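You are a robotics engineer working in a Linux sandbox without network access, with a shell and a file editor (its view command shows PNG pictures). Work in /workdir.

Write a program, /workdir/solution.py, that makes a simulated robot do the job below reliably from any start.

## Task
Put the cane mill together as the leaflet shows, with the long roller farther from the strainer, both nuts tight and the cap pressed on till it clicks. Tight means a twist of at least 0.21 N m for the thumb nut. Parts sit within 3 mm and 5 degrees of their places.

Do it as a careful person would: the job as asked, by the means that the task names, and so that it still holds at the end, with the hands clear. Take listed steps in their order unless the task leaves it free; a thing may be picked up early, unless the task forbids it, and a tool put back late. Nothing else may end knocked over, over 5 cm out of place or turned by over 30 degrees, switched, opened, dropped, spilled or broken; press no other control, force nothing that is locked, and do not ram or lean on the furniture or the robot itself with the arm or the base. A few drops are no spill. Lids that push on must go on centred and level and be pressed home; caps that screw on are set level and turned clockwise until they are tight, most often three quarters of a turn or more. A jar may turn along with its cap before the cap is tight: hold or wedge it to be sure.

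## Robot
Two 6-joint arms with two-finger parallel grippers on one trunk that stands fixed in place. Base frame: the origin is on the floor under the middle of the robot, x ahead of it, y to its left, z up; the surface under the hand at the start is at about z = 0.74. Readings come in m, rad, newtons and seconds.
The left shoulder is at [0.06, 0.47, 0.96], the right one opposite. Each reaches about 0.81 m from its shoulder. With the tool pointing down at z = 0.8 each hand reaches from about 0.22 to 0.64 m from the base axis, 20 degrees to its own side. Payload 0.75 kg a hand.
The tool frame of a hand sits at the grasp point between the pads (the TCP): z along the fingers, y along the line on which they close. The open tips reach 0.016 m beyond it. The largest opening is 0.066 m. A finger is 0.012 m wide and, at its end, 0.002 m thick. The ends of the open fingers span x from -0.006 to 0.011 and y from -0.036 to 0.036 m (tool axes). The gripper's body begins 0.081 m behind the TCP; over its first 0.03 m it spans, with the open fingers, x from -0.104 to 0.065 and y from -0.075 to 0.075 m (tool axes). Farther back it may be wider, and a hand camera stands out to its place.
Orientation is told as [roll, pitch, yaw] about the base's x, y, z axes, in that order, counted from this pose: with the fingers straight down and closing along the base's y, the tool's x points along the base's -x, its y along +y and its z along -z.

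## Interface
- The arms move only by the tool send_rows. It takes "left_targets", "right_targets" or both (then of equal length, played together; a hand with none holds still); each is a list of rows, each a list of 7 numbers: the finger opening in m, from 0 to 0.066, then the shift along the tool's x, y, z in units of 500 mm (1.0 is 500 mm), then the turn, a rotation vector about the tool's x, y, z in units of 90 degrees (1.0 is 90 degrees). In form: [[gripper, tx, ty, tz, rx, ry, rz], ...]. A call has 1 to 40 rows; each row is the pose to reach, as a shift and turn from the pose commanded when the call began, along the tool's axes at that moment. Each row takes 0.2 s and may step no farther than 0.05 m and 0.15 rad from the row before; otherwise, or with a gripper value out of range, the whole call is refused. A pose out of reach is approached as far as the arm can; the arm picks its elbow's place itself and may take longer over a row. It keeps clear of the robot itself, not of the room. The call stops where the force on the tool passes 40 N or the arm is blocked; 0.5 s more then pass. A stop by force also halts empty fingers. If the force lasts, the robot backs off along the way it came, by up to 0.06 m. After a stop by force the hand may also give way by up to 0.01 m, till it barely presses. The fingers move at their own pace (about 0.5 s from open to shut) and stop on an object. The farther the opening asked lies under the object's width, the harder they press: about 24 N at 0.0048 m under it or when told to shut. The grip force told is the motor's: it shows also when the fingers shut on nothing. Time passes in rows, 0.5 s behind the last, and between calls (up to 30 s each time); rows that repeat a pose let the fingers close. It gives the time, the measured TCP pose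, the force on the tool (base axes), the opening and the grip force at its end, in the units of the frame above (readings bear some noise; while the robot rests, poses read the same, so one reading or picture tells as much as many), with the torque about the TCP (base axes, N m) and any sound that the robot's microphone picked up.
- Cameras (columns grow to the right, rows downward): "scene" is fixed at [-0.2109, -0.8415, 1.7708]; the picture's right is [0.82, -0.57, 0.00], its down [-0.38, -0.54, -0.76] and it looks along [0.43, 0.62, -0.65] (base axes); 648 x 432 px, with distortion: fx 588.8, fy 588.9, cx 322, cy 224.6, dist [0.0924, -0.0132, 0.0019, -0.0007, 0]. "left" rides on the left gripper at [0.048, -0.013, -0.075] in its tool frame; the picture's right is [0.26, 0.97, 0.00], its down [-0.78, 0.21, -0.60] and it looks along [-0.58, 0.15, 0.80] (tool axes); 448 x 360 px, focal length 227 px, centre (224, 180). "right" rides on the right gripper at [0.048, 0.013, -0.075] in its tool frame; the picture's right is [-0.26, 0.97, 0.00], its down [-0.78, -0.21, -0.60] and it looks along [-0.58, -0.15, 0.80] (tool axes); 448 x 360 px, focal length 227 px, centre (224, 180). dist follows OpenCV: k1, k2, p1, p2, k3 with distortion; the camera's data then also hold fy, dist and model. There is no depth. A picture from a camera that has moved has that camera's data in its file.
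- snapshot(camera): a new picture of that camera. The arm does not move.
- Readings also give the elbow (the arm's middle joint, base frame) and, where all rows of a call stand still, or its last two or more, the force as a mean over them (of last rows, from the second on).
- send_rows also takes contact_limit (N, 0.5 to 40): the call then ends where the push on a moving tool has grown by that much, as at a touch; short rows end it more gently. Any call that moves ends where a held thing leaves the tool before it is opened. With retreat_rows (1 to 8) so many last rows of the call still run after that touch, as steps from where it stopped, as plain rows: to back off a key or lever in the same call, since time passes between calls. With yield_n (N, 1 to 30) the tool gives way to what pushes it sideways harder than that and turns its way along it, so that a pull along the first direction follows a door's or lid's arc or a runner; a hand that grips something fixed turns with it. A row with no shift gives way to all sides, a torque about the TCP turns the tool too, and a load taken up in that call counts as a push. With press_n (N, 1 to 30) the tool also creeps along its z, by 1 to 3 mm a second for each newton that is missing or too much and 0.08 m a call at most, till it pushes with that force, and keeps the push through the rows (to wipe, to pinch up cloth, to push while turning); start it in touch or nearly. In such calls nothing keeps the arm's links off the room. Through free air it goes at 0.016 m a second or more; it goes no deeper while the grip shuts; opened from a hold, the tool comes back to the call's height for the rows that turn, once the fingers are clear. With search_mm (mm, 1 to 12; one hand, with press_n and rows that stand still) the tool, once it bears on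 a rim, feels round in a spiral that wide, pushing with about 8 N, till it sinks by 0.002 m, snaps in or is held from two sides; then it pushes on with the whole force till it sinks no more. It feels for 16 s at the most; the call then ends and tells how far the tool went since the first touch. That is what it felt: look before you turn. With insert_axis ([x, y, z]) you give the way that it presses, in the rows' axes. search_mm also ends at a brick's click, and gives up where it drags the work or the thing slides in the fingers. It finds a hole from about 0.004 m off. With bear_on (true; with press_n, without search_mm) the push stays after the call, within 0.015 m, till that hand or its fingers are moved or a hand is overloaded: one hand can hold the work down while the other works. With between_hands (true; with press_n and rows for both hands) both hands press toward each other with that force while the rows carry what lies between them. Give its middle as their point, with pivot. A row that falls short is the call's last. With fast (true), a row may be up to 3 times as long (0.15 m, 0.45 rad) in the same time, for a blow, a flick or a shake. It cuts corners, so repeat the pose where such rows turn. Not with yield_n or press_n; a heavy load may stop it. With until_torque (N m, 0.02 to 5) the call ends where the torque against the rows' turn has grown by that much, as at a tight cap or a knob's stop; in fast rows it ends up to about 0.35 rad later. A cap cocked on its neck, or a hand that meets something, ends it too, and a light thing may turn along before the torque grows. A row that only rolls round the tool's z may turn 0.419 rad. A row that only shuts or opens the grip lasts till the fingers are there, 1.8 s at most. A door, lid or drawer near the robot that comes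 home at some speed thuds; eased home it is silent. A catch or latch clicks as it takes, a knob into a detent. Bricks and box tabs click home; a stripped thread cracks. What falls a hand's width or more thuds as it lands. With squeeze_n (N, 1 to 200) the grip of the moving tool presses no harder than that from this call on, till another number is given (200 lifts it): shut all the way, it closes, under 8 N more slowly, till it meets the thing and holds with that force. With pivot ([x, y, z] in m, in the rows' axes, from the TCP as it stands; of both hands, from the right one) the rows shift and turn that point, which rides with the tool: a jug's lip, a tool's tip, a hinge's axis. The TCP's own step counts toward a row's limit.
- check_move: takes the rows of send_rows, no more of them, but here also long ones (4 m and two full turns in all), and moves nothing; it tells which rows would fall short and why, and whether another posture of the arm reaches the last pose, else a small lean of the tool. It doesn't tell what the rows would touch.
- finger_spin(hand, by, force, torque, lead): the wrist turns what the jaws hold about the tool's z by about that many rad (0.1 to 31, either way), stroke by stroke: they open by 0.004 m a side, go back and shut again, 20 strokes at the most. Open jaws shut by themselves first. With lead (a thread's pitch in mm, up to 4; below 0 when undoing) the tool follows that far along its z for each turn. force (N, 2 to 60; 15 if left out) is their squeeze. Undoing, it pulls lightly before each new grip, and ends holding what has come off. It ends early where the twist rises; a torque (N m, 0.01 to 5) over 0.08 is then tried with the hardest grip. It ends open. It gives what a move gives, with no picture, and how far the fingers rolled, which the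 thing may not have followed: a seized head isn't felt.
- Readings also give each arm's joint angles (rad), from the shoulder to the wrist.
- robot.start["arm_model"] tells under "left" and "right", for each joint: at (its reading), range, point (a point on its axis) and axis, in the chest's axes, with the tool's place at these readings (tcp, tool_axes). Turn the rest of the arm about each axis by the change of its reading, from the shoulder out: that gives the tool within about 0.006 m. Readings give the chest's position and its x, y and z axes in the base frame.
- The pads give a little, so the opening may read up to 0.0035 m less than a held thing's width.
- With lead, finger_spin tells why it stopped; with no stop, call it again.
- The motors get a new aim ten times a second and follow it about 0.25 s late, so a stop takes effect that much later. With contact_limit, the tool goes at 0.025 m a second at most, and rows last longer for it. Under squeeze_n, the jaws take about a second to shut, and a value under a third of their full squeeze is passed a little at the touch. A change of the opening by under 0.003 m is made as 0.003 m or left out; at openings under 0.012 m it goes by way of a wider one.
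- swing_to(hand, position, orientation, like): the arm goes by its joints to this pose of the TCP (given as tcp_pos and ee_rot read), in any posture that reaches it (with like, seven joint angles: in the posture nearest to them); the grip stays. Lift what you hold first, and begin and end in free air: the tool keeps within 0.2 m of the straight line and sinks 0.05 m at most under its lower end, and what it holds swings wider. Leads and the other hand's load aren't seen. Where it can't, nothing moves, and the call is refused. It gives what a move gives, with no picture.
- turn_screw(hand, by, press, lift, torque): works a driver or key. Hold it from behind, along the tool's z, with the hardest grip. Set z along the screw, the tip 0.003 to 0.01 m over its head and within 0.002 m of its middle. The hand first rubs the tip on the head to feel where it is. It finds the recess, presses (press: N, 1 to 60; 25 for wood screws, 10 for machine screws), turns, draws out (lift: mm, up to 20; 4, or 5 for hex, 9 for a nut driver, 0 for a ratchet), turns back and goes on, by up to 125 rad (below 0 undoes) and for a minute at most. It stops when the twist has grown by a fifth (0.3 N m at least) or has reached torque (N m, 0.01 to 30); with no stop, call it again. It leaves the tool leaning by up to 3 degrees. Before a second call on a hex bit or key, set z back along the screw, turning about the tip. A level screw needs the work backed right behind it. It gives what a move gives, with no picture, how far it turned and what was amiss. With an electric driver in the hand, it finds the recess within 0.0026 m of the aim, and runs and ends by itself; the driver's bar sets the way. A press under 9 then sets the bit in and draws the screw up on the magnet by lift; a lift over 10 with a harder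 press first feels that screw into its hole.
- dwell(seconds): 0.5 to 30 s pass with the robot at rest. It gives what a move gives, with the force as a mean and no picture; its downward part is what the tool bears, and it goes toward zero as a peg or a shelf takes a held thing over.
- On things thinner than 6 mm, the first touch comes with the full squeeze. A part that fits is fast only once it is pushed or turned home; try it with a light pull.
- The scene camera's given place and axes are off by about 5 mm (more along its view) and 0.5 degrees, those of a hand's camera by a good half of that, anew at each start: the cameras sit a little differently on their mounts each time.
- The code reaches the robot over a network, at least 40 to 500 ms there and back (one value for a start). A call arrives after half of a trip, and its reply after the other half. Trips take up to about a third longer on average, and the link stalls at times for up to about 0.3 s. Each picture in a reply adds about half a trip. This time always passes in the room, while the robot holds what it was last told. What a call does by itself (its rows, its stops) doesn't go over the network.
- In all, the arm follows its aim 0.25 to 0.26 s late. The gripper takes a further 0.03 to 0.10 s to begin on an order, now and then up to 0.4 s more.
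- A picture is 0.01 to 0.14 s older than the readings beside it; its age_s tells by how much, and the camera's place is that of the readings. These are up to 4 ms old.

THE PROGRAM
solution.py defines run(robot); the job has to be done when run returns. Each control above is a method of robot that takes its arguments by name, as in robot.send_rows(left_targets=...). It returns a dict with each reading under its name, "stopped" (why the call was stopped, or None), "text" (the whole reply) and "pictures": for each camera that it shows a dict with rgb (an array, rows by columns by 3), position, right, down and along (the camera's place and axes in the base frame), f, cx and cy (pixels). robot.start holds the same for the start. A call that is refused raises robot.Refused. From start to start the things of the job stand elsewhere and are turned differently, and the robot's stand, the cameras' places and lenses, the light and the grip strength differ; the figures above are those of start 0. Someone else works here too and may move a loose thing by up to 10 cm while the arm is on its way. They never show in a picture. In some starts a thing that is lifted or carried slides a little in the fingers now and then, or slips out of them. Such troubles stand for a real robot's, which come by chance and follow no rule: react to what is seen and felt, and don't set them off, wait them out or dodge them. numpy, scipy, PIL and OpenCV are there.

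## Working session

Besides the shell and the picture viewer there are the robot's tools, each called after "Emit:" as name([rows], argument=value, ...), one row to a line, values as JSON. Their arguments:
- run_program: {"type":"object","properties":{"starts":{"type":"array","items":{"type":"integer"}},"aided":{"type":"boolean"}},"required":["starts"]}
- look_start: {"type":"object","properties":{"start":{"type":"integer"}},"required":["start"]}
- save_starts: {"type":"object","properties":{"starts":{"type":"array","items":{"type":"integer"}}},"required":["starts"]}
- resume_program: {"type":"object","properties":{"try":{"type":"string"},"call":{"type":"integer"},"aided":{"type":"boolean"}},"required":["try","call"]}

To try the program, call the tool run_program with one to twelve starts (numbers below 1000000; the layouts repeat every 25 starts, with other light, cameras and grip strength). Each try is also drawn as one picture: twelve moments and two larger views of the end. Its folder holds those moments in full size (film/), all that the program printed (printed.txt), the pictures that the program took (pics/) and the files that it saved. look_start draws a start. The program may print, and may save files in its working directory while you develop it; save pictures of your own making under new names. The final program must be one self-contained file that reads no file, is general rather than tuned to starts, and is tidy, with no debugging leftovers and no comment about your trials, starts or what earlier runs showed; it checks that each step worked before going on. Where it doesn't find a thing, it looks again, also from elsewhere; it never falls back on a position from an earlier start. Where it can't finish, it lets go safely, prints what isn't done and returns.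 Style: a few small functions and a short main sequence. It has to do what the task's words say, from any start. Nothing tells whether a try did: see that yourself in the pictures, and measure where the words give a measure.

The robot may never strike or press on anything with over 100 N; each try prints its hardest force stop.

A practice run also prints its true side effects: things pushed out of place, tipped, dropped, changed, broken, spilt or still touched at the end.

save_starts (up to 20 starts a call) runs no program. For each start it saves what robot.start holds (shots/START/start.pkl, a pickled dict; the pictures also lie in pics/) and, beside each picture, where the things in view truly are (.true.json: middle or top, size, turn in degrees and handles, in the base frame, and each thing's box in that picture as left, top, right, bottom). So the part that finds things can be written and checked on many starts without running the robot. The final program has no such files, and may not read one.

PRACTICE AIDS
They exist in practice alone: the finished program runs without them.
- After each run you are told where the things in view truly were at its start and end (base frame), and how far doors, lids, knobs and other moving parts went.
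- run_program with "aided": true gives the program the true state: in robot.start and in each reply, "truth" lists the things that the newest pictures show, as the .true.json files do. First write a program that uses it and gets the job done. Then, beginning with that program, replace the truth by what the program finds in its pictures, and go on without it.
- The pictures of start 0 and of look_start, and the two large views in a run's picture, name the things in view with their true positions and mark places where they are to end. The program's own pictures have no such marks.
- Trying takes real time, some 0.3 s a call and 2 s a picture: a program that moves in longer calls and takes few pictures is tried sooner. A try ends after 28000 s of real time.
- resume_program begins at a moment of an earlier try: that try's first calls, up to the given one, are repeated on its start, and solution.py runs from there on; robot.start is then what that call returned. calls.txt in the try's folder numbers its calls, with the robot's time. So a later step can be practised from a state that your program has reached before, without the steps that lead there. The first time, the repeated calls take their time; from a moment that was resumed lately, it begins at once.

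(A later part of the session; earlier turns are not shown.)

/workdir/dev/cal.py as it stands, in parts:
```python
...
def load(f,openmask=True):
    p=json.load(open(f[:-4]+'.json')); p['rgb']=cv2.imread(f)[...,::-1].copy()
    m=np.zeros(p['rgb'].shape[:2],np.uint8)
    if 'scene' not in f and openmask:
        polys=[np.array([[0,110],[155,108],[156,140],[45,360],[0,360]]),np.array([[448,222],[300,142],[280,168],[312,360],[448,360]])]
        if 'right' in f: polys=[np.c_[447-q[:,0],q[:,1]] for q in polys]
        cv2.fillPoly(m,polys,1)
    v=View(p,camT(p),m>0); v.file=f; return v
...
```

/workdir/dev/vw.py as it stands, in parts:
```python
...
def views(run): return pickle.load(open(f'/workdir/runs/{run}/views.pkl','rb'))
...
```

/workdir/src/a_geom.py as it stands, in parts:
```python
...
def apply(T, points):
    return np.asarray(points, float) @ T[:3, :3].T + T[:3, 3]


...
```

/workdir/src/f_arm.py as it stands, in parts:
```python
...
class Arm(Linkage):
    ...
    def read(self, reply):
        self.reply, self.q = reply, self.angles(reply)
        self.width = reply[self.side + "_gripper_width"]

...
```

```bash
cd /workdir; tail -22 runs/026_start0/dbg.txt | cut -c1-220; echo; tail -12 runs/022_start6/printed.txt | cut -c1-220; cat > /tmp/a.py <<'E'
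import pickle,numpy as np
exec(open('/workdir/src/a_geom.py').read())
np.set_printoptions(precision=1,suppress=True,linewidth=200)
import glob
for f in sorted(glob.glob('runs/0[23]*/views.pkl')):
    try: V=pickle.load(open(f,'rb'))
    except Exception as e: continue
    out=[]; last=None
    for v in V:
        if v.get('what')=='hand' and v['kind']=='bush':
            p=apply(v['T'],[0,0,.0148])*1e3; a=np.degrees(np.arctan2(v['T'][0,2],-v['T'][2,2]))
            if last is None or np.abs(p-last).max()>.8: out.append('%d:%s %.0f f%.2f'%(v['call'],p,a,v['f']))
            last=p
    if out: print(f[5:15],' | '.join(out))
E
python /tmp/a.py
```

```text
81  travel risk 4.2 5 8
84 STOPPED stopped in row 9 (left hand): the held thing left the tool; the commanded pose is now the measured one
84 Traceback (most recent call last):
  File "solution.py", line 1222, in run
    try: experiment(r)
         ~~~~~~~~~~^^^
  File "solution.py", line 1301, in experiment
    job = fetch(c, seat, turns_of(k, c.mill @ seat.place)); job.approach(); arm, part = job.hold.arm, job.hold.part
                                                            ~~~~~~~~~~~~^^
  File "solution.py", line 1124, in approach
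    hold.hover(gate + 0.012)
    ~~~~~~~~~~^^^^^^^^^^^^^^
  File "solution.py", line 1053, in hover
    self.cell.travel(self.arm, moved(T, -0.004 * self.arm.outward(T)), terrain, self.shape)
    ~~~~~~~~~~~~~~~~^^^^^^^^^^^^^^^^^^^^^^^^^^^^^^^^^^^^^^^^^^^^^^^^^^^^^^^^^^^^^^^^^^^^^^^
  File "solution.py", line 935, in travel
    arm.follow(descent, OPEN if load is None else None)
    ~~~~~~~~~~^^^^^^^^^^^^^^^^^^^^^^^^^^^^^^^^^^^^^^^^^
  File "solution.py", line 650, in follow
    raise Setback(self.reply["stopped"])
<run_path>.Setback: stopped in row 9 (left hand): the held thing left the tool; the commanded pose is now the measured one


an.arm; k = part.kind
                                     ~~~~~~~^^^^^^^^^^^^^^^^^^^
  File "solution.py", line 1029, in hover
    s.travel(arm, s.target(part, plan, h), s.terrain(part), SHAPES[part.kind].at(s.held))
    ~~~~~~~~^^^^^^^^^^^^^^^^^^^^^^^^^^^^^^^^^^^^^^^^^^^^^^^^^^^^^^^^^^^^^^^^^^^^^^^^^^^^^
  File "solution.py", line 944, in travel
    if st: P('travel stopped', st); raise Setback('blocked')
                                    ^^^^^^^^^^^^^^^^^^^^^^^^
<run_path>.Setback: blocked

calls 69 real s 116 cpu 6
022_start0 40:[ 2.7  0.  11.3] -27 f0.84 | 54:[ 2.   1.9 13.2] -30 f0.30 | 71:[ 3.1  0.  11.4] -27 f0.82
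022_start6 40:[ 4.8 -0.  10.2] -28 f0.82
026_start0 45:[ 5.   0.1 11.1] -28 f0.80 | 81:[ 3.4  0.  11.1] -27 f0.80
026_start4 45:[ 3.9  0.1 12. ] -28 f0.82
026_start6 45:[ 2.8  0.  12.2] -28 f0.77 | 83:[ 5.4 -0.1 10.8] -29 f0.85 | 300:[ 4.4 -0.1 10.4] -20 f0.85 | 303:[ 4.6 -0.3 11.4] -20 f0.71 | 330:[ 5.4 -0.2 10. ] -18 f0.61 | 407:[5.9 0.2 8.7] -21 f0.85 | 411:[6.5 0.2 9.6] -21 f0.84
```

```bash
cd /workdir; ls runs/026_start0/film runs/022_start6/film; python - <<'E'
import pickle
for f in ['runs/026_start0','runs/022_start6','runs/008_start0']:
    L=pickle.load(open(f+'/log.pkl','rb'))
    for n,k,r in L[-2:]:
        print(f,n,r.get('stopped'),[ (t['name'],t['centre'],t.get('tilt')) for t in r.get('truth',[]) if 'bush' in t['name']])
    print(r['text'][:600])
E
```

```text
runs/022_start6/film:
00_0s.png
01_13s.png
02_20s.png
03_35s.png
04_49s.png
05_64s.png
06_71s.png
07_88s.png
08_107s.png
09_122s.png
10_134s.png
11_148s.png

runs/026_start0/film:
00_0s.png
01_13s.png
02_32s.png
03_46s.png
04_58s.png
05_79s.png
06_97s.png
07_120s.png
08_138s.png
09_155s.png
10_185s.png
11_206s.png
runs/026_start0 send_rows None [('bronze bush', [0.466, -0.023, 0.985], 1), ('bronze bush', [0.26, 0.181, 0.75], 0), ('bronze bush', [0.47, 0.028, 0.797], 0), ('bronze bush', [0.314, -0.17, 0.75], 0)]
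runs/026_start0 send_rows stopped in row 9 (left hand): the held thing left the tool; the commanded pose is now the measured one [('bronze bush', [0.502, -0.071, 0.793], 180), ('bronze bush', [0.26, 0.181, 0.75], 0), ('bronze bush', [0.47, 0.028, 0.797], 0), ('bronze bush', [0.314, -0.17, 0.75], 0)]
time_s: 205.7
left_tcp_pos: [0.4684, -0.0186, 0.8646]
left_ee_rot: [0.058, -0.434, -1.142]
left_wrist_force: [0.5, -1.8, 1.7]
left_wrist_torque: [0.14, 0.08, 0.0]
left_gripper_width: 0.0
left_gripper_force: 18.9
left_joint angles: [0.855, 0.831, 0.0, 0.984, 0.08, 0.895, -0.311]
left_elbow: [0.2319, 0.2721, 1.118]
right_tcp_pos: [0.2977, -0.4487, 1.0831]
right_ee_rot: [-0.026, -0.204, -0.003]
right_wrist_force: [1.3, -0.5, 0.4]
right_wrist_torque: [-0.03, 0.0, 0.01]
right_gripper_width: 0.0659
right_gripper_force: 0.1
right_joint angles: [0.134, -0.527, 0.0, 2.0, -0.054, 1.471, 0.14]
right_elbo
runs/022_start6 snapshot None [('bronze bush', [0.47, 0.027, 0.798], 5), ('bronze bush', [0.308, 0.134, 0.777], 1), ('bronze bush', [0.315, -0.167, 0.75], 0), ('bronze bush', [0.363, -0.34, 0.75], 0)]
runs/022_start6 send_rows stopped in row 22 (left hand): the held thing left the tool; the commanded pose is now the measured one [('bronze bush', [0.47, 0.027, 0.798], 5), ('bronze bush', [0.483, -0.051, 0.797], 66), ('bronze bush', [0.315, -0.167, 0.75], 0), ('bronze bush', [0.363, -0.34, 0.75], 0)]
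time_s: 148.3
left_tcp_pos: [0.4684, -0.0335, 0.8815]
left_ee_rot: [-0.08, -0.496, -0.91]
left_wrist_force: [-5.5, 6.1, -1.2]
left_wrist_torque: [-0.1, -0.09, 0.0]
left_gripper_width: 0.0
left_gripper_force: 24.2
left_joint angles: [0.857, 0.826, 0.0, 0.955, 0.138, 0.874, -0.136]
left_elbow: [0.231, 0.273, 1.1191]
right_tcp_pos: [0.2966, -0.4458, 1.0838]
right_ee_rot: [0.007, -0.215, -0.01]
right_wrist_force: [1.4, -0.1, 1.1]
right_wrist_torque: [0.0, 0.12, 0.02]
right_gripper_width: 0.066
right_gripper_force: 0.0
right_joint angles: [0.119, -0.539, 0.0, 2.007, -0.021, 1.461, 0.127]
right_elbo
runs/008_start0 snapshot None [('bronze bush', [0.469, 0.027, 0.8], 12), ('bronze bush', [0.259, 0.182, 0.776], 0), ('bronze bush', [0.309, 0.099, 0.75], 0), ('bronze bush', [0.314, -0.17, 0.75], 0)]
runs/008_start0 send_rows stopped in row 8 (left hand): the held thing left the tool; the commanded pose is now the measured one [('bronze bush', [0.469, 0.027, 0.8], 12), ('bronze bush', [0.258, 0.115, 0.749], 180), ('bronze bush', [0.316, 0.088, 0.75], 0), ('bronze bush', [0.314, -0.17, 0.75], 0)]
time_s: 114.9
left_tcp_pos: [0.3222, 0.1022, 0.8621]
left_ee_rot: [0.009, -0.152, 0.862]
left_wrist_force: [-0.7, -0.1, -1.2]
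left_wrist_torque: [-0.09, -0.07, -0.01]
left_gripper_width: 0.0
left_gripper_force: 18.8
left_joint angles: [1.014, 0.492, 0.0, 1.552, -0.155, 1.155, 1.943]
left_elbow: [0.163, 0.3051, 1.196]
right_tcp_pos: [0.2975, -0.4478, 1.082]
right_ee_rot: [0.014, -0.216, -0.007]
right_wrist_force: [-0.3, -0.1, 0.4]
right_wrist_torque: [-0.02, 0.07, 0.02]
right_gripper_width: 0.0659
right_gripper_force: 0.1
right_joint angles: [0.103, -0.539, 0.0, 2.012, -0.01, 1.454, 0.108]
righ
```

```bash
cd /workdir; for f in 15 16 17 19; do echo "--- $f"; cat dev/x$f.py | cut -c1-260; done; sed -n '/def experiment/,$p' runs/026_start6/solution.py | cut -c1-260
```

```text
--- 15
def T_(part):
    t = min([t for t in ROBOT.truth if NAMES.get(t['name']) == part.kind], key=lambda t: np.linalg.norm(t['centre'] - part.pose[:3, 3])); return t
def experiment(robot):
    st = resumed(); c, job = st['c'], st['job']; hold = job.hold; arm, part = hold.arm, hold.part; part.pose = hold.goal
    probe = np.array([-1.5, 2.0]) * MM
    hold.centre(.017, probe); truth(part)
    for h in (.013, .011, .009):
        hold.step(h, probe, free=False); P('down', h, mm(hold.error), extra(arm.reply)); truth(part)
    arm.wiggle(.001, hold.pose[:3, 3]); P('wig', mm(hold.error), extra(arm.reply)); truth(part)
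    job.look(); truth(part)
    checkpoint('on', c=c, job=job)
    centre = arm.tool @ hold.pose
    for a in (-.3, -.6, -.9):
        T = pose(centre[:3, 3] - UP * .002, rot(UP * a) @ centre[:3, :3]) @ inverse(hold.pose)
        if arm.ease(arm.backward(T)) < 0: break
        arm.glide(T, free=False); P('turn', a, mm(hold.error), extra(arm.reply), arm.reply['left_wrist_torque']); truth(part)
    job.look(); hold.release(); job.look(); truth(part)
    checkpoint('off', c=c, job=job)
--- 16
def experiment(robot):
    st = resumed(); c, job = st['c'], st['job']; hold = job.hold; arm, part = hold.arm, hold.part
    part.pose = c.mill @ job.place @ pose([0, 0, .0075]); part.seated = True
    arm.follow(arm.column(arm.q)[1:3], .05)
    d = arm.outward(part.pose); az = np.arctan2(d[1], d[0])
    T = pose(part.pose[:3, 3] + UP * .006 - aimed(az, 0) @ PAD + UP * .005, aimed(az, 0))
    P('ease', arm.ease(arm.backward(T)), arm.ease(arm.backward(raised(T, .03))), arm.backward(T) * 1e3)
    arm.follow([arm.readings_for(raised(T, .025))], .05)
    seen = c.sight_mill(arm.look(), c.mill); P(mm(difference(seen, c.mill)), c.found)
    T = pose((seen @ job.place)[:3, 3] + UP * .0185 - aimed(az, 0) @ PAD, aimed(az, 0))
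    arm.glide(raised(T, .01), .04)
    for _ in range(3): arm.nudge(T, leeway=(.004, .05))
    P('err', mm(difference(arm.tool, T))); arm.look(); truth(part)
    checkpoint('spin', c=c, job=job, T=T)
    for k in range(3):
        r = robot.finger_spin(hand=arm.side, by=6.3, force=15, lead=1.25, torque=.07); arm.read(r); P(r['stopped'], extra(r), mm(difference(arm.tool, T)), r[arm.side + '_wrist_torque'], arm.q[5], r['time_s']); arm.look(); truth(part)
--- 17
def spin(arm, to, opening, rest=0, step=.4, **options):
    n = int(abs(to - arm.aim[5]) / step) + 1; aims = [np.r_[arm.aim[:5], a] for a in np.linspace(arm.aim[5], to, n + 1)[1:]]
    aims += aims[-1:] * rest
    return arm.send(aims, [opening] * len(aims), **options)
def experiment(robot):
    st = resumed(); c, job, T = st['c'], st['job'], st['T']; hold = job.hold; arm, part = hold.arm, hold.part
    def say(s): r = arm.reply; P(s, extra(r), mm(arm.width), mm(difference(arm.tool, T)[:3]), r[arm.side + '_wrist_torque'], 'q %.3f aim %.3f' % (arm.q[5], arm.aim[5]), r['time_s']); truth(part)
    arm.grip(0, 4)
    for k in range(12):
        s = spin(arm, arm.aim[5] + .12, 0, 3, .15); say(s)
    arm.grip(.04); arm.look(); truth(part)
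--- 19
def experiment(robot):
    arm = Arm(robot, 'left'); T0 = inverse(tool_pose(robot.start, 'left'))
    def ask(T):
        D = T0 @ T; r = robot.check_move(left_targets=[[.045, *D[:3, 3] / .5, *rotvec(D) / (np.pi / 2)]]); return r['text'].replace('\n', ' ')[:260]
    for head, tilt in ((44, 28), (0, 0), (90, 0), (180, 0), (0, 41), (-90, 20)):
        for x in (.21, .23, .25, .27, .29):
            T = pose([x, .2, .765], aimed(np.radians(head), np.radians(tilt))); b = gripper_balls(.045); p = apply(T, b[:, :3])
            P(head, tilt, x, 'ease %.2f' % arm.ease(arm.backward(T)), [mm((p[:, 0] - b[:, 3])[p[:, 2] - b[:, 3] < z].min()) for z in (.8, .82, .84, .86, .9)], ask(T))
def experiment(robot):
    st = resumed(); c, first = (st['c'], st['i']) if st else (begin(robot), 0)
    for i in range(first, 9):
        checkpoint('step', c=c, i=i); seat = SEATS[i]; k = seat.kind
        job = fetch(c, seat, turns_of(k, c.mill @ seat.place)); job.approach(); arm, part = job.hold.arm, job.hold.part
        for gate in seat.gates: job.thread(gate)
        job.finish()
        if k == 'bush': press(arm, apply(job.hold.goal, [0, 0, .019]), .021, 13, np.array([9, -2, 6]) * MM)
        inspect(c, arm, part, job.seen)
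    checkpoint('step', c=c, i=9)
```

```bash
cd /workdir; cut -c1-230 runs/026_start6/dbg.txt | grep -v " see \|grasp err\|travel" | sed -n '1,150p'
```

```text
36 mill [471.7   1.3] -6.4 res [0.4 0.6 0.5 3.3 4.  1.8] found 0.71
36 #ck step
36 ===== 0 bush right [ 1.   0.9 28. ] w 0.0315
45  hand [ 0.2  2.   0.2 -2.9  1.3  0.8] f 0.77 w 30.1
45  goal merit 0.95
48  mill [ 0.7 -0.5 -0.1] f 0.73 ERR [-2.2 -2.9 47.7 10.   5.2 -4.6]
51  mill [ 0.7 -0.3 -0. ] f 0.68 ERR [ 0.8  0.4 22.   2.8  1.3 18.3]
58  centre [[0.1, 0.7, 16.6], [0.7, 0.9, 15.3], [1.1, -0.2, 13.8], [-1.3, -0.0, 10.3], [-0.6, -0.7, 11.4], [-0.4, -1.0, 11.6], [2.5, 3.1, 17.7]] [  4.5 -14.  -71.9]
60  sink 9.0 [[-0.9, 1.3, 9.1], [0.1, 0.0, 7.4]] [ -4.5  -0.1 -97.1]
66   lean 13 [-6.47, -6.86, 17.97] 
67  leant [ 2.  -0.1  7.5] [-2.  -1.4 -0.9]
69  placed [-0.3  0.3  0.3 -9.1  3.4 15. ] f 0.74 0.70
69   TRUTH [0.47, 0.027, 0.797] 8.0 1 [0.787, 0.806]
69 #ck step
69 ===== 1 bush left [ 1.   0.9 28. ] w 0.0315
83  hand [ 0.2 -1.1 -0.3  1.3 -5.2 -1.1] f 0.85 w 30.9
83  goal merit 0.94
87  mill [1.6 0.9 1.2] f 0.72 ERR [-2.2  1.  31.1 15.1 11.   4.3]
89  mill [1.5 1.  1.2] f 0.70 ERR [ 0.1 -1.6 19.7 -1.1  3.1 17. ]
94  centre [[-0.8, 0.3, 14.1], [0.6, 0.7, 11.3], [-0.5, 2.0, 11.2], [-0.6, -0.7, 12.3], [-0.2, -0.2, 12.7]] [ -28.4   -1.  -116.9]
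95  sink 9.0 [[-0.4, 0.4, 7.2]] [ 1.9 -1.4  9.5]
101   lean 13 [-1.67, 2.76, 20.84] 
102  leant [0.2 0.3 4.7] [-2.9  0.1 -1.1]
104  placed [-0.3  0.4 -0.3  2.3 -1.9  4.3] f 0.79 0.70
104   TRUTH [0.47, -0.027, 0.797] 0.0 0 [0.787, 0.806]
104 #ck step
104 ===== 2 strainer right [ 1.  1. 10.] w 0.012
115  goal merit 0.94
118  mill [ 0.  -0.8 -0.5] f 0.70 ERR [-4.4 -4.9 30.5 -4.6  1.8  0.3]
120  mill [ 0.1 -0.6 -0.4] f 0.68 ERR [-1.5 -2.4 18.2 -6.2 -4.2 42.9]
122  centre [[1.8, 1.1, 18.0], [0.2, -0.5, 14.9]] [ -1.4 -10.   42.4]
123  sink 9.0 [[-0.3, 0.8, 8.0]] [ 3.2 -8.4 20.5]
124  sink 3.5 [[-0.0, 1.3, 2.5]] [ 4.1 -6.9 19.8]
127  placed [-0.3  1.   1.3 -4.3 14.8 17.6] f 0.64 0.64
127   TRUTH [0.424, -0.071, 0.792] 30.0 0 [0.772, 0.812]
127 #ck step
127 ===== 3 short roller left [ 1.  1. 28.] w 0.0475
140  goal merit 1.37
144  mill [1.6 0.9 0.6] f 0.69 ERR [-3.   4.2 32.4  1.2  8.1  4.6]
146  mill [1.7 1.2 0.9] f 0.69 ERR [-0.5  2.3 22.3 -2.8  0.3  0.4]
147  centre [[0.1, -0.2, 18.8]] [ -4.8 -10.7 -19.1]
149  sink 13.5 [[0.2, -2.0, 15.8], [-1.0, 0.2, 10.3]] [-3.4 -1.6 -0.5]
151  sink 3.5 [[-0.2, -0.2, 4.8], [-0.4, -0.1, 0.9]] [-4.8 -0.6  0.7]
154  placed [-0.6  0.1 -0.6 -0.2  2.2 -4.4] f 0.79 0.67
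154   TRUTH [0.47, -0.027, 0.854] 30.0 0 [0.79, 0.917]
154 #ck step
154 ===== 4 long roller left [ 1.  1. 20.] w 0.0156
164  goal merit 1.43
168  mill [ 1.7  0.9 -0.1] f 0.65 ERR [  0.5   2.2 123.4  -9.4  -9.5  12.1]
171  mill [1.1 1.2 0.8] f 0.58 ERR [-0.7 -0.6 22.   1.6 11.6 -8.4]
173  centre [[0.3, 1.6, 17.1], [0.5, -0.3, 19.0]] [  1.8   2.1 -24.8]
176  sink 13.5 [[1.3, -3.1, 15.6], [1.6, -2.7, 15.3], [2.5, -4.9, 15.1]] [-11.8  -0.2 -12.7]
178  hand [ -3.1  -1.6   0.9   8.9 -35.8 -18.5] f 0.57 w 15.4
178  mill [1.4 1.3 0.7] f 0.60 ERR [ -3.3   0.9  16.4  -9.7  11.7 -14.1]
183  centre [[1.1, -0.5, 24.9], [-0.5, -0.0, 20.8], [0.8, -1.7, 18.8], [0.2, 0.8, 18.3], [0.7, 0.3, 17.9]] [  1.1   4.2 -32.4]
186  sink 13.5 [[3.0, -2.5, 15.3], [2.1, -3.3, 15.4], [3.5, -3.6, 15.3]] [-10.1  -0.3 -38.8]
188   wide 0.51 -> 0.62
188  hand [ -8.7   1.9   2.4  -3.2 -98.8  55.9] f 0.62 w 15.4
188  mill [1.1 1.1 0.8] f 0.58 ERR [  5.1  -2.1  15.9 -44.3 -55.  -90.3]
191  centre [[0.7, 0.1, 19.2], [3.0, -2.0, 18.9], [1.4, -0.4, 18.4]] [ -3.    6.9 -35.2]
193  sink 13.5 [[2.2, -1.4, 15.4], [0.4, 0.9, 12.5]] [ -0.   16.2 -28.9]
194  sink 8.0 [[-0.3, 0.7, 7.9]] [  5.6  16.6 -40. ]
196  sink 3.5 [[0.5, -0.5, 5.8], [0.2, -0.3, -0.0]] [  5.2  23.5 -41.9]
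199  placed [  0.5  -0.6  -1.1  -6.2   9.6 -20.9] f 0.63 0.62
199   TRUTH [0.47, 0.027, 0.868] -44.0 0 [0.79, 0.945]
199 #ck step
199 ===== 5 guide left [ 1.  1. 70.] w 0.052000000000000005
204 setback the guide is not where it was
205 ===== 5 guide left [ 1.  1. 70.] w 0.052000000000000005
216  goal merit 0.53
219  mill [-0.5  1.3 -0. ] f 0.66 ERR [ -0.4   3.6 105.8   0.8  -4.4  18. ]
222  mill [-0.8  2.3 -0.9] f 0.66 ERR [  0.7   0.6  27.7 -14.2  10.8  -1.9]
225  centre [[-1.0, 0.3, 20.8], [0.0, 1.0, 16.1], [0.0, 0.5, 16.1]] [-10.3   2.3 -12.3]
226  sink 12.0 [[-0.9, 0.8, 8.6]] [ -5.    4.5 -13.2]
227  sink 3.5 [[-1.1, 0.8, 2.1]] [ -8.8   1.8 -13.1]
230  placed [  0.4  -0.9   1.2 -31.8 -45.6 -74.3] f 0.67 0.84
230   TRUTH [0.421, 0.0, 0.824] -89.0 0 [0.784, 0.864]
230 #ck step
230 ===== 6 bridge left [ 0.   0.8 28. ] w 0.048
234  rehearsed [  3.7   0.5   0.8  -1.1 -13.   -1.5] 0.6117785094773781
245  goal merit 0.79
249  mill [3.9 0.5 0.8] f 0.78 ERR [-1.9  3.7 76.5  3.4 10.7 -5.5]
251  mill [4.  0.5 0.7] f 0.85 ERR [-3.3 -0.8 75.4  1.2  7.  -1.5]
258  centre [[-0.2, -1.9, 73.1], [1.7, -0.5, 72.9], [-0.5, 1.2, 71.6], [-0.6, 0.8, 71.5], [1.7, -1.6, 72.6], [-0.2, 1.1, 69.0], [0.4, -1.2, 75.0]] [-6.5 -2.9 -5.1]
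260  sink 67.0 [[0.5, -0.6, 70.1], [0.1, -0.5, 63.5]] [10.2 14.  -3.6]
263  centre [[0.2, 0.6, 36.5], [0.6, -0.2, 32.7], [0.1, 0.2, 28.0]] [12.8 11.6  0. ]
266  sink 22.0 [[0.8, -2.4, 24.8], [-0.3, -2.9, 24.8], [-0.9, -2.7, 24.8]] [-14.2  10.   -5.9]
268  mill [4.  0.5 0.7] f 0.48 ERR [ 0.2 -0.8 25.3  4.  -0.3  2.6]
271  centre [[-0.0, 0.7, 29.1], [1.9, -0.1, 32.3], [0.6, 0.3, 27.1]] [ 6.4  3.9 -2.2]
274  sink 22.0 [[0.8, -2.1, 24.9], [-0.8, -2.2, 24.8], [-1.4, -1.6, 24.6]] [-11.5   9.4   1. ]
276  mill [3.8 0.6 0.5] f 0.49 ERR [ 1.3 -0.6 27.1 16.3  3.1  0.3]
279  centre [[2.4, -1.8, 26.5], [1.0, 1.1, 25.6], [1.3, 1.3, 26.0]] [ 7.6 12.3 -1.2]
281  sink 22.0 [[1.3, 0.5, 24.9], [1.1, 0.5, 17.6]] [ 1.4 14.  -6.3]
282  sink 12.9 [[1.6, 0.3, 12.8]] [ 2.3 -0.2 -6.6]
285  sink 8.2 [[1.7, 0.3, 12.7], [1.5, 0.1, 12.7], [0.0, 0.1, 11.9]] [-10.9   8.7  10. ]
287  sink 3.5 [[0.1, -0.0, 11.8], [-0.5, 0.2, -0.1]] [-5.4  6.7  8.7]
290  placed [-0.1 -1.7 -1.5  8.3 42.1  4.8] f 0.56 0.82
290   TRUTH [0.471, -0.001, 0.881] 90.0 0 [0.876, 0.887]
290 #ck step
290 ===== 7 bush left [ 1.   0.9 20. ] w 0.0315
300  goal merit 0.85
303  mill [3.6 0.5 0.3] f 0.58 ERR [-5.8  2.8 88.  13.1 26.4  5.8]
305  mill [3.6 0.7 0.8] f 0.62 ERR [ 1.8 -3.6 77.9 -1.2  0.7  0.8]
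312  centre [[-1.2, 1.1, 68.6], [-0.4, 0.5, 70.8], [0.9, -0.6, 74.1], [0.6, -0.9, 71.9], [-0.2, 0.3, 75.9], [-0.2, -0.5, 75.9], [0.4, -1.0, 75.2]] [10.7  4.9  0.2]
313  sink 67.0 [[0.8, 1.3, 62.9]] [ 20.4  18.8 -88.9]
316  centre [[1.0, 1.3, 62.7], [1.0, -1.3, 56.0], [-1.3, 1.1, 59.2]] [  31.6   26.8 -122.3]
318  sink 56.0 [[0.6, -1.4, 60.2], [1.2, -0.5, 55.2]] [  19.7   22.2 -183.4]
321  centre [[0.3, 0.7, 34.0], [0.2, 0.2, 25.8], [0.4, -0.1, 25.5]] [  25.1   23.1 -186.7]
322  sink 18.0 [[0.6, -0.2, 17.3]] [  23.1   20.7 -184.1]
325  centre [[0.0, -0.2, 16.7], [-0.2, -1.2, 10.9], [0.0, -0.6, 13.9]] [  20.    25.7 -174. ]
328  sink 9.0 [[2.3, -1.4, 12.7], [2.4, -1.7, 10.2], [1.4, -1.8, 9.9]] [  21.7   15.1 -196.5]
330  hand [  0.3  -0.1  -1.4   3.8 -39.2  -1.1] f 0.61 w 30.4
330  mill [ 2.5 -0.2  0.2] f 0.50 ERR [  -1.5    2.8   12.3   -6.8   10.1 -217.1]
333  centre [[0.9, -0.4, 17.7], [0.7, -0.7, 17.4], [-0.3, 0.3, 14.6]] [  9.3   7.4 -43.6]
336  sink 9.0 [[1.1, -1.5, 11.8], [1.1, -2.5, 11.3], [0.1, -1.6, 11.6]] [  7.6   9.7 -45.5]
338  mill [2.4 0.1 0.2] f 0.54 ERR [  0.1  -0.6  11.7  17.1  15.3 -34.4]
341  centre [[0.1, 0.3, 11.9], [2.1, 0.1, 12.0], [2.0, 0.3, 12.1]] [ 20.4  10.4 -24.4]
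344  sink 9.0 [[3.0, -1.2, 11.7], [2.9, -1.2, 11.6], [2.5, -1.8, 11.6]] [  9.6  13.  -37.9]
346  mill [ 2.2 -0.2 -0. ] f 0.54 ERR [ -0.6   1.1  11.5  21.6  12.3 -80.9]
348  centre [[-1.1, 1.9, 12.2], [-0.5, 0.9, 13.1]] [ 19.8  13.1 -76. ]
351  sink 9.0 [[0.3, -1.2, 12.2], [0.3, -2.0, 11.9], [-0.7, -2.5, 12.0]] [  4.5  10.6 -78.8]
353  mill [ 2.7 -0.2  0.3] f 0.48 ERR [ -1.7  -1.3  12.    7.3  19.7 -61.5]
354  centre [[0.6, -0.7, 12.4]] [  6.9   9.1 -54.5]
357  sink 9.0 [[1.2, -1.4, 12.0], [1.8, -2.2, 11.6], [1.6, -2.8, 11.7]] [  1.3  13.4 -64.5]
359  mill [2.4 0.1 0.6] f 0.56 ERR [  0.6  -0.9  11.8  28.5  19.5 -78.7]
361  centre [[-1.6, 3.4, 11.9], [0.3, 1.8, 12.3]] [ 36.   22.8 -51.8]
364  sink 9.0 [[1.8, -0.1, 11.7], [3.2, -1.2, 11.6], [3.5, -1.2, 11.5]] [ 23.5  16.  -61.2]
366  mill [ 2.7 -0.2  0.3] f 0.53 ERR [  -1.4    1.2   11.2   44.4   36.4 -109.5]
368  centre [[-0.5, -0.7, 12.4], [-1.4, -1.0, 12.9]] [  34.5   32.4 -126.9]
371  sink 9.0 [[0.2, -2.6, 11.6], [0.7, -3.0, 11.6], [0.4, -3.1, 11.5]] [  28.8   19.  -142.5]
373  mill [2.7 0.1 0.4] f 0.50 ERR [   0.4    0.9   11.3   32.5   38.2 -157.3]
374  centre [[2.6, 0.7, 12.6]] [  25.8   28.5 -152.7]
377  sink 9.0 [[3.9, -0.3, 11.8], [3.7, -0.4, 11.9], [3.8, -0.5, 12.0]] [  21.4   27.8 -161.3]
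379  mill [ 3.  -0.4  0.6] f 0.54 ERR [  -1.1    0.5   11.1   52.1   46.2 -248.3]
382  centre [[-2.1, 1.1, 9.4], [-3.4, 1.8, 9.4], [-2.5, 0.7, 11.3]] [  1.    0.6 -12.2]
384  sink 9.0 [[-2.3, 0.5, 11.4], [-3.1, 0.4, 8.6]] [  0.9   4.  -20. ]
390   lean 13 [-2.76, 3.66, 18.59] 
391  leant [2.8 0.9 7.3] [-3.3  0.5 -0.7]
393  placed [ -0.3   0.5   1.    1.1 -11.1   3.1] f 0.57 0.75
393   TRUTH [0.47, 0.027, 0.886] 42.0 0 [0.876, 0.895]
393 #ck step
393 ===== 8 bush right [ 1.   0.9 20. ] w 0.0315
407  hand [ 1.  -1.8 -0.2 11.2 -9.9 -4.2] f 0.85 w 30.9
407  goal merit 0.73
411  mill [ 0.8  1.4 -0.4] f 0.59 ERR [-4.1 -5.3 61.3 -5.1  7.7  8.8]
413  mill [0.6 1.1 0.1] f 0.61 ERR [-0.5 -0.3 47.1 -2.2  9.1 17.9]
419  centre [[1.9, 1.9, 45.2], [-0.9, -0.1, 42.0], [-2.3, 1.6, 42.8], [1.1, -1.7, 44.2], [1.3, 1.3, 44.2], [-0.3, -0.2, 43.6]] [-8.8  2.3 25.8]
422  sink 39.0 [[0.3, 0.7, 44.3], [-0.2, 1.1, 42.6], [-0.3, 0.8, 39.7]] [-12.6  -4.7  48.4]
424  hand [ 1.  -0.  -0.5  2.  77.1 -1.3] f 0.83 w 30.7
424  mill [0.2 0.2 0.1] f 0.61 ERR [ -2.3  -0.5  41.5 -89.1   7.5  15.6]
```

```bash
cd /workdir; cut -c1-200 runs/026_start6/dbg.txt | grep -v " see \|grasp err\|travel" | sed -n '151,400p' | tail -14; for r in 027 028 036; do echo "-- $r"; sed -n '/def experiment/,$p' runs/${r}_start6/solution.py | cut -c1-220 | head -12; cut -c1-200 runs/${r}_start6/dbg.txt | grep -v " see \|grasp err\|travel\|turned\|TRUTH" | head -60; done
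```

```text
447  mill [-0.1  1.3  0.8] f 0.66 ERR [ -1.7  -0.2  11.2  43.9  33.7 259.5]
450  centre [[0.8, 0.8, 15.0], [1.8, 1.1, 16.0], [1.0, -0.7, 13.9]] [-21.6  13.8 189.8]
453  sink 9.0 [[2.8, 2.3, 11.0], [2.6, 2.6, 10.6], [2.8, 2.3, 10.5]] [-12.5  -3.3 208.8]
455  mill [0.4 1.3 0.4] f 0.62 ERR [ -3.9  -0.5  12.3  -7.2  33.2 206.2]
458  centre [[0.1, -0.6, 12.3], [0.0, 2.1, 12.1], [-2.2, 0.3, 13.1]] [-12.3  20.9 224.7]
461  sink 9.0 [[-0.1, 1.6, 11.6], [0.4, 2.6, 11.6], [-0.6, 2.6, 11.5]] [-12.8   9.1 241.7]
463  mill [0.4 1.6 0.4] f 0.69 ERR [ -0.8  -0.6  11.5   4.   27.  229.7]
465  centre [[-0.0, -2.1, 10.1], [0.1, -1.5, 12.5]] [-18.4  19.6 218. ]
467  sink 9.0 [[0.8, -0.7, 12.4], [0.6, -0.8, 6.0]] [-21.1  12.2 236.9]
473   lean 13 [-0.94, -4.87, 14.43] 
474  leant [-0.3 -1.1  5. ] [-3.5  0.4  1.2]
476  placed [ 0.  -0.6  3.3 42.2 16.  -8.4] f 0.69 0.75
476   TRUTH [0.47, -0.027, 0.888] 56.0 4 [0.877, 0.899]
476 #ck step
-- 027
def experiment(robot):
    st = resumed(); c, first = st['c'], st['i']
    P('mill', c.mill[:3, 3] * 1000)
    GRIPS['nut'][0].costs = 3 * np.abs(GRIPS['nut'][0].tilts)
    seat = SEATS[first]; k = seat.kind
    job = fetch(c, seat, turns_of(k, c.mill @ seat.place)); job.approach(); arm, part = job.hold.arm, job.hold.part
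    checkpoint('over', c=c, job=job)
    job.hold.centre(seat.gates[0] + .002); truth(part)
    for h in (.012, .009, .006):
        job.hold.step(h, free=False); P('down', h, mm(job.hold.error), extra(arm.reply)); job.look(); truth(part)
    checkpoint('on', c=c, job=job)
476 mill [471.7   1.3 740. ]
476 ===== 9 nut left [ 0.9  1.  35. ] w 0.03
487  goal merit 1.60
490  mill [2.8 1.6 0.1] f 0.56 ERR [-4.1 -1.7 33.2 -2.8 17.4 -6.7]
492  mill [2.9 0.6 0.8] f 0.59 ERR [ -1.3  -1.6  23.2   8.9   2.7 -14.7]
492 #ck over
494  centre [[0.5, -1.8, 18.8], [0.5, 0.2, 15.2]] [16.1 -1.2 14.4]
495 down 0.012 [ 0.4 -0.7 13.8  2.5  1.7 14.4] 
496  hand [ 0.6 -0.1 -0.6  2.3 56.2 -1.5] f 0.66 w 29.8
496  mill [2.8 0.7 0.1] f 0.59 ERR [ 0.6 -0.9 14.6 58.9  4.6 14.2]
497 down 0.009 [  0.3  -1.5  13.  -10.7   4.7   6.8] 
498   wide 0.46 -> 0.65
498  hand [  1.4  -0.1  -2.    7.3 167.1  -8.1] f 0.65 w 29.8
498  mill [ 2.6  1.9 -0.2] f 0.60 ERR [  0.4  -0.7  13.7 152.4  16.9   9.4]
499 down 0.006 [  0.1  -1.6  11.5 -12.7   3.  -13.4] 
500   wide 0.33 -> 0.83
500  hand [  3.3  -0.1  -6.8   0.6 225.3  -1.4] f 0.83 w 29.8
500  mill [ 1.   2.9 -0.5] f 0.58 ERR [  0.2   3.6  14.  209.2  -6.1  -9.5]
500 #ck on
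-- 028
def experiment(robot):
    st = resumed(); c, job = st['c'], st['job']; hold = job.hold; arm, part = hold.arm, hold.part; part.pose = hold.goal
    probe = np.array([-1.5, 2.0]) * MM
    hold.centre(.017, probe); truth(part)
    for h in (.013, .011, .009):
        hold.step(h, probe, free=False); P('down', h, mm(hold.error), extra(arm.reply)); truth(part)
    arm.wiggle(.001, hold.pose[:3, 3]); P('wig', mm(hold.error), extra(arm.reply)); truth(part)
    job.look(); truth(part)
    checkpoint('on', c=c, job=job)
    centre = arm.tool @ hold.pose
    for a in (-.3, -.6, -.9):
        T = pose(centre[:3, 3] - UP * .002, rot(UP * a) @ centre[:3, :3]) @ inverse(hold.pose)
494  centre [[-0.9, 0.8, 17.9], [-1.5, 2.0, 16.7]] [  1.9   3.9 -20.4]
495 down 0.013 [ -0.9   2.3  12.3  -4.1  -2.1 -13.8] 
496 down 0.011 [ -1.    2.4  10.   -2.5   0.7 -15.4] 
497 down 0.009 [ -0.8   1.9   8.3  -4.6   1.2 -15.9] 
498 wig [ -0.8   1.9   8.3  -9.5   0.4 -18.8] 
499  mill [ 2.3  1.5 -0.1] f 0.61 ERR [ -0.4   0.5   8.6 -13.9   3.3 -17.4]
499 #ck on
500 turn -0.3 [   0.4    1.2    8.5  -17.1    2.4 -308.1]  [0.02, 0.03, 0.11]
501 turn -0.6 [   1.     0.8    8.7  -18.7    4.3 -600.5]  [-0.03, -0.03, 0.19]
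502 turn -0.9 [   1.7   -0.2    8.8  -15.6    1.3 -896.5]  [-0.04, 0.06, 0.15]
503  hand [ 0.1 -0.1 -0.7  5.8 51.7 -9.4] f 0.62 w 29.8
503  mill [ 3.  -0.2  1.3] f 0.66 ERR [   0.5    0.1    8.4   40.9  -14.1 -893.5]
505  hand [-0.5  2.3 -2.3  7.5 -4.2 -7.6] f 0.60 w 39.8
505  mill [ 2.6 -0.6  1.2] f 0.64 ERR [   0.3   -0.1    8.3   44.5   -5.6 -913.4]
505 #ck off
-- 036
def experiment(robot):
    global STROKE_TILTS
    st = resumed(); c = st['c']; part = st['part']; arm = c.arms[1]
    arm.read(robot.start); arm.relax(); arm.grip(.042, 1); arm.follow(arm.column(arm.q)[1:3])
    STROKE_TILTS = (38,)
    t = Tightening(c, part, .0); t.stroke = t.stroke[max(t.at - 11, 0):t.at + 11]; t.at = min(t.at, 11); t.last = len(t.stroke) - 1
    w = t.turn
    def turn(n): r = w(n); truth(part); return r
    t.turn = turn
    P('tight', t.run()); inspect(c, t.arm, part, t.seen)
    for r in (LONG, SHORT):
        p = c.seated(r)[0]; P(r, np.degrees(yaw_of(p.pose))); tt = [t for t in ROBOT.truth if t['name'] == r][0]; p.pose = pose(p.pose[:3, 3], yaw=np.radians(tt['yaw'] + 6))
702  stroke right 35 tilt 38
716 tight True
718  placed [  0.5  -0.2  -0.6   6.5   2.8 193.5] f 0.58 0.77
718 long roller -46.560333779524
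718 short roller 29.38344767187655
718 #ck step
718 ===== 11 gear right [ 1.  1. 35.] w 0.026000000000000002
730  goal merit 1.09
733   turn long roller [ -0.2  -0.2  -0.4   0.1  -0.1 -55.6] f 0.70 86 yaw -40
733  mill [ 1.7 -0.4 -1.4] f 0.70 ERR [-1.5 -2.3 77.1 17.8 -8.3 60.9]
735   turn long roller [  -0.1    0.3    0.2    4.7   -2.2 -126.3] f 0.66 86 yaw -47
735  mill [ 2.7 -0.7 -0.9] f 0.61 ERR [  0.1   0.3  58.7   8.3  -1.6 145.1]
735 #ck over
736  centre [[0.3, 0.2, 54.2]] [ 3.  -1.8 -3. ]
738  sink 47.5 [[0.0, 1.9, 49.1], [0.7, 1.2, 45.2]] [-6.3  5.4 -7.4]
740  centre [[1.0, 1.9, 44.8], [-0.1, -0.3, 42.7]] [ -9.9  10.4 -19.5]
742  sink 37.0 [[0.4, 0.7, 38.8], [0.1, -0.0, 30.9]] [-20.2  19.1 -20.2]
743  sink 22.2 [[-0.1, -1.0, 17.9]] [-19.4  22.3 -22.3]
744  sink 13.6 [[-0.4, -0.6, 8.7]] [-18.3  24.4 -20.3]
745  sink 5.0 [[0.7, -0.1, 1.2]] [-19.1   7.5 -20.2]
746  bias [-0.   0.   2.1]
749  placed [ -0.3   0.    1.6   3.6   9.2 -19.8] f 0.55 0.65
749 #ck step
749 ===== 12 gear right [ 1.  1. 20.] w 0.026000000000000002
759  goal merit 1.09
762   turn short roller [ -0.1  -0.3  -0.1   0.1  -0.  -73.6] f 0.70 38 yaw 33
762  mill [-0.3 -0.2 -0.2] f 0.63 ERR [-2.7 -2.8 61.7  8.6 -8.3 76.2]
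765   turn short roller [  0.    0.3   0.1  -0.1   0.  -79.8] f 0.52 11 yaw 29
765  mill [-0.7 -0.   0.2] f 0.59 ERR [ 0.   0.7 32.1  7.1  6.3 -6.3]
765 #ck over
767  centre [[0.3, 0.2, 26.8], [0.4, 0.3, 25.4]] [-3.1 10.8  6.5]
768  sink 19.6 [[0.5, -0.6, 15.3]] [-4.8  6.  -6.9]
769  sink 16.0 [[0.0, -0.9, 10.2]] [-7.4  6.5 -4.6]
770  hand [ 0.6 -0.  -0.3  2.  28.4  0.7] f 0.67 w 26.1
770   turn gear [-0.1 -0.4  0.5  0.1 -0.  -0.3] f 0.65 233 yaw -48
770  mesh -1.9
773  sink 5.0 [[0.2, -0.6, 6.0], [-0.3, -0.9, 2.5]] [-16.9   5.1  -9.3]
774  bias [-0.5 -0.4  2.7]
777  placed [ -0.3   0.1   2.2  49.6  20.6 -10.6] f 0.65 0.69
777 #ck step
777 Traceback (most recent call last):
  File "solution.py", line 1353, in run
    try: experiment(r)
         ~~~~~~~~~~^^^
  File "solution.py", line 1443, in experiment
    job = fetch(c, seat, turns_of(k, c.mill @ seat.place)); job.approach(); arm, part = job.hold.arm, job.hold.part
  File "solution.py", line 1419, in fetch
    arm = plan.arm; P('=====', SEATS.index(seat), k, arm.side, np.round(plan.info, 2), 'w', plan.grip.width); seen = None
                                                     ^^^^^^^^
AttributeError: 'NoneType' object has no attribute 'side'
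```

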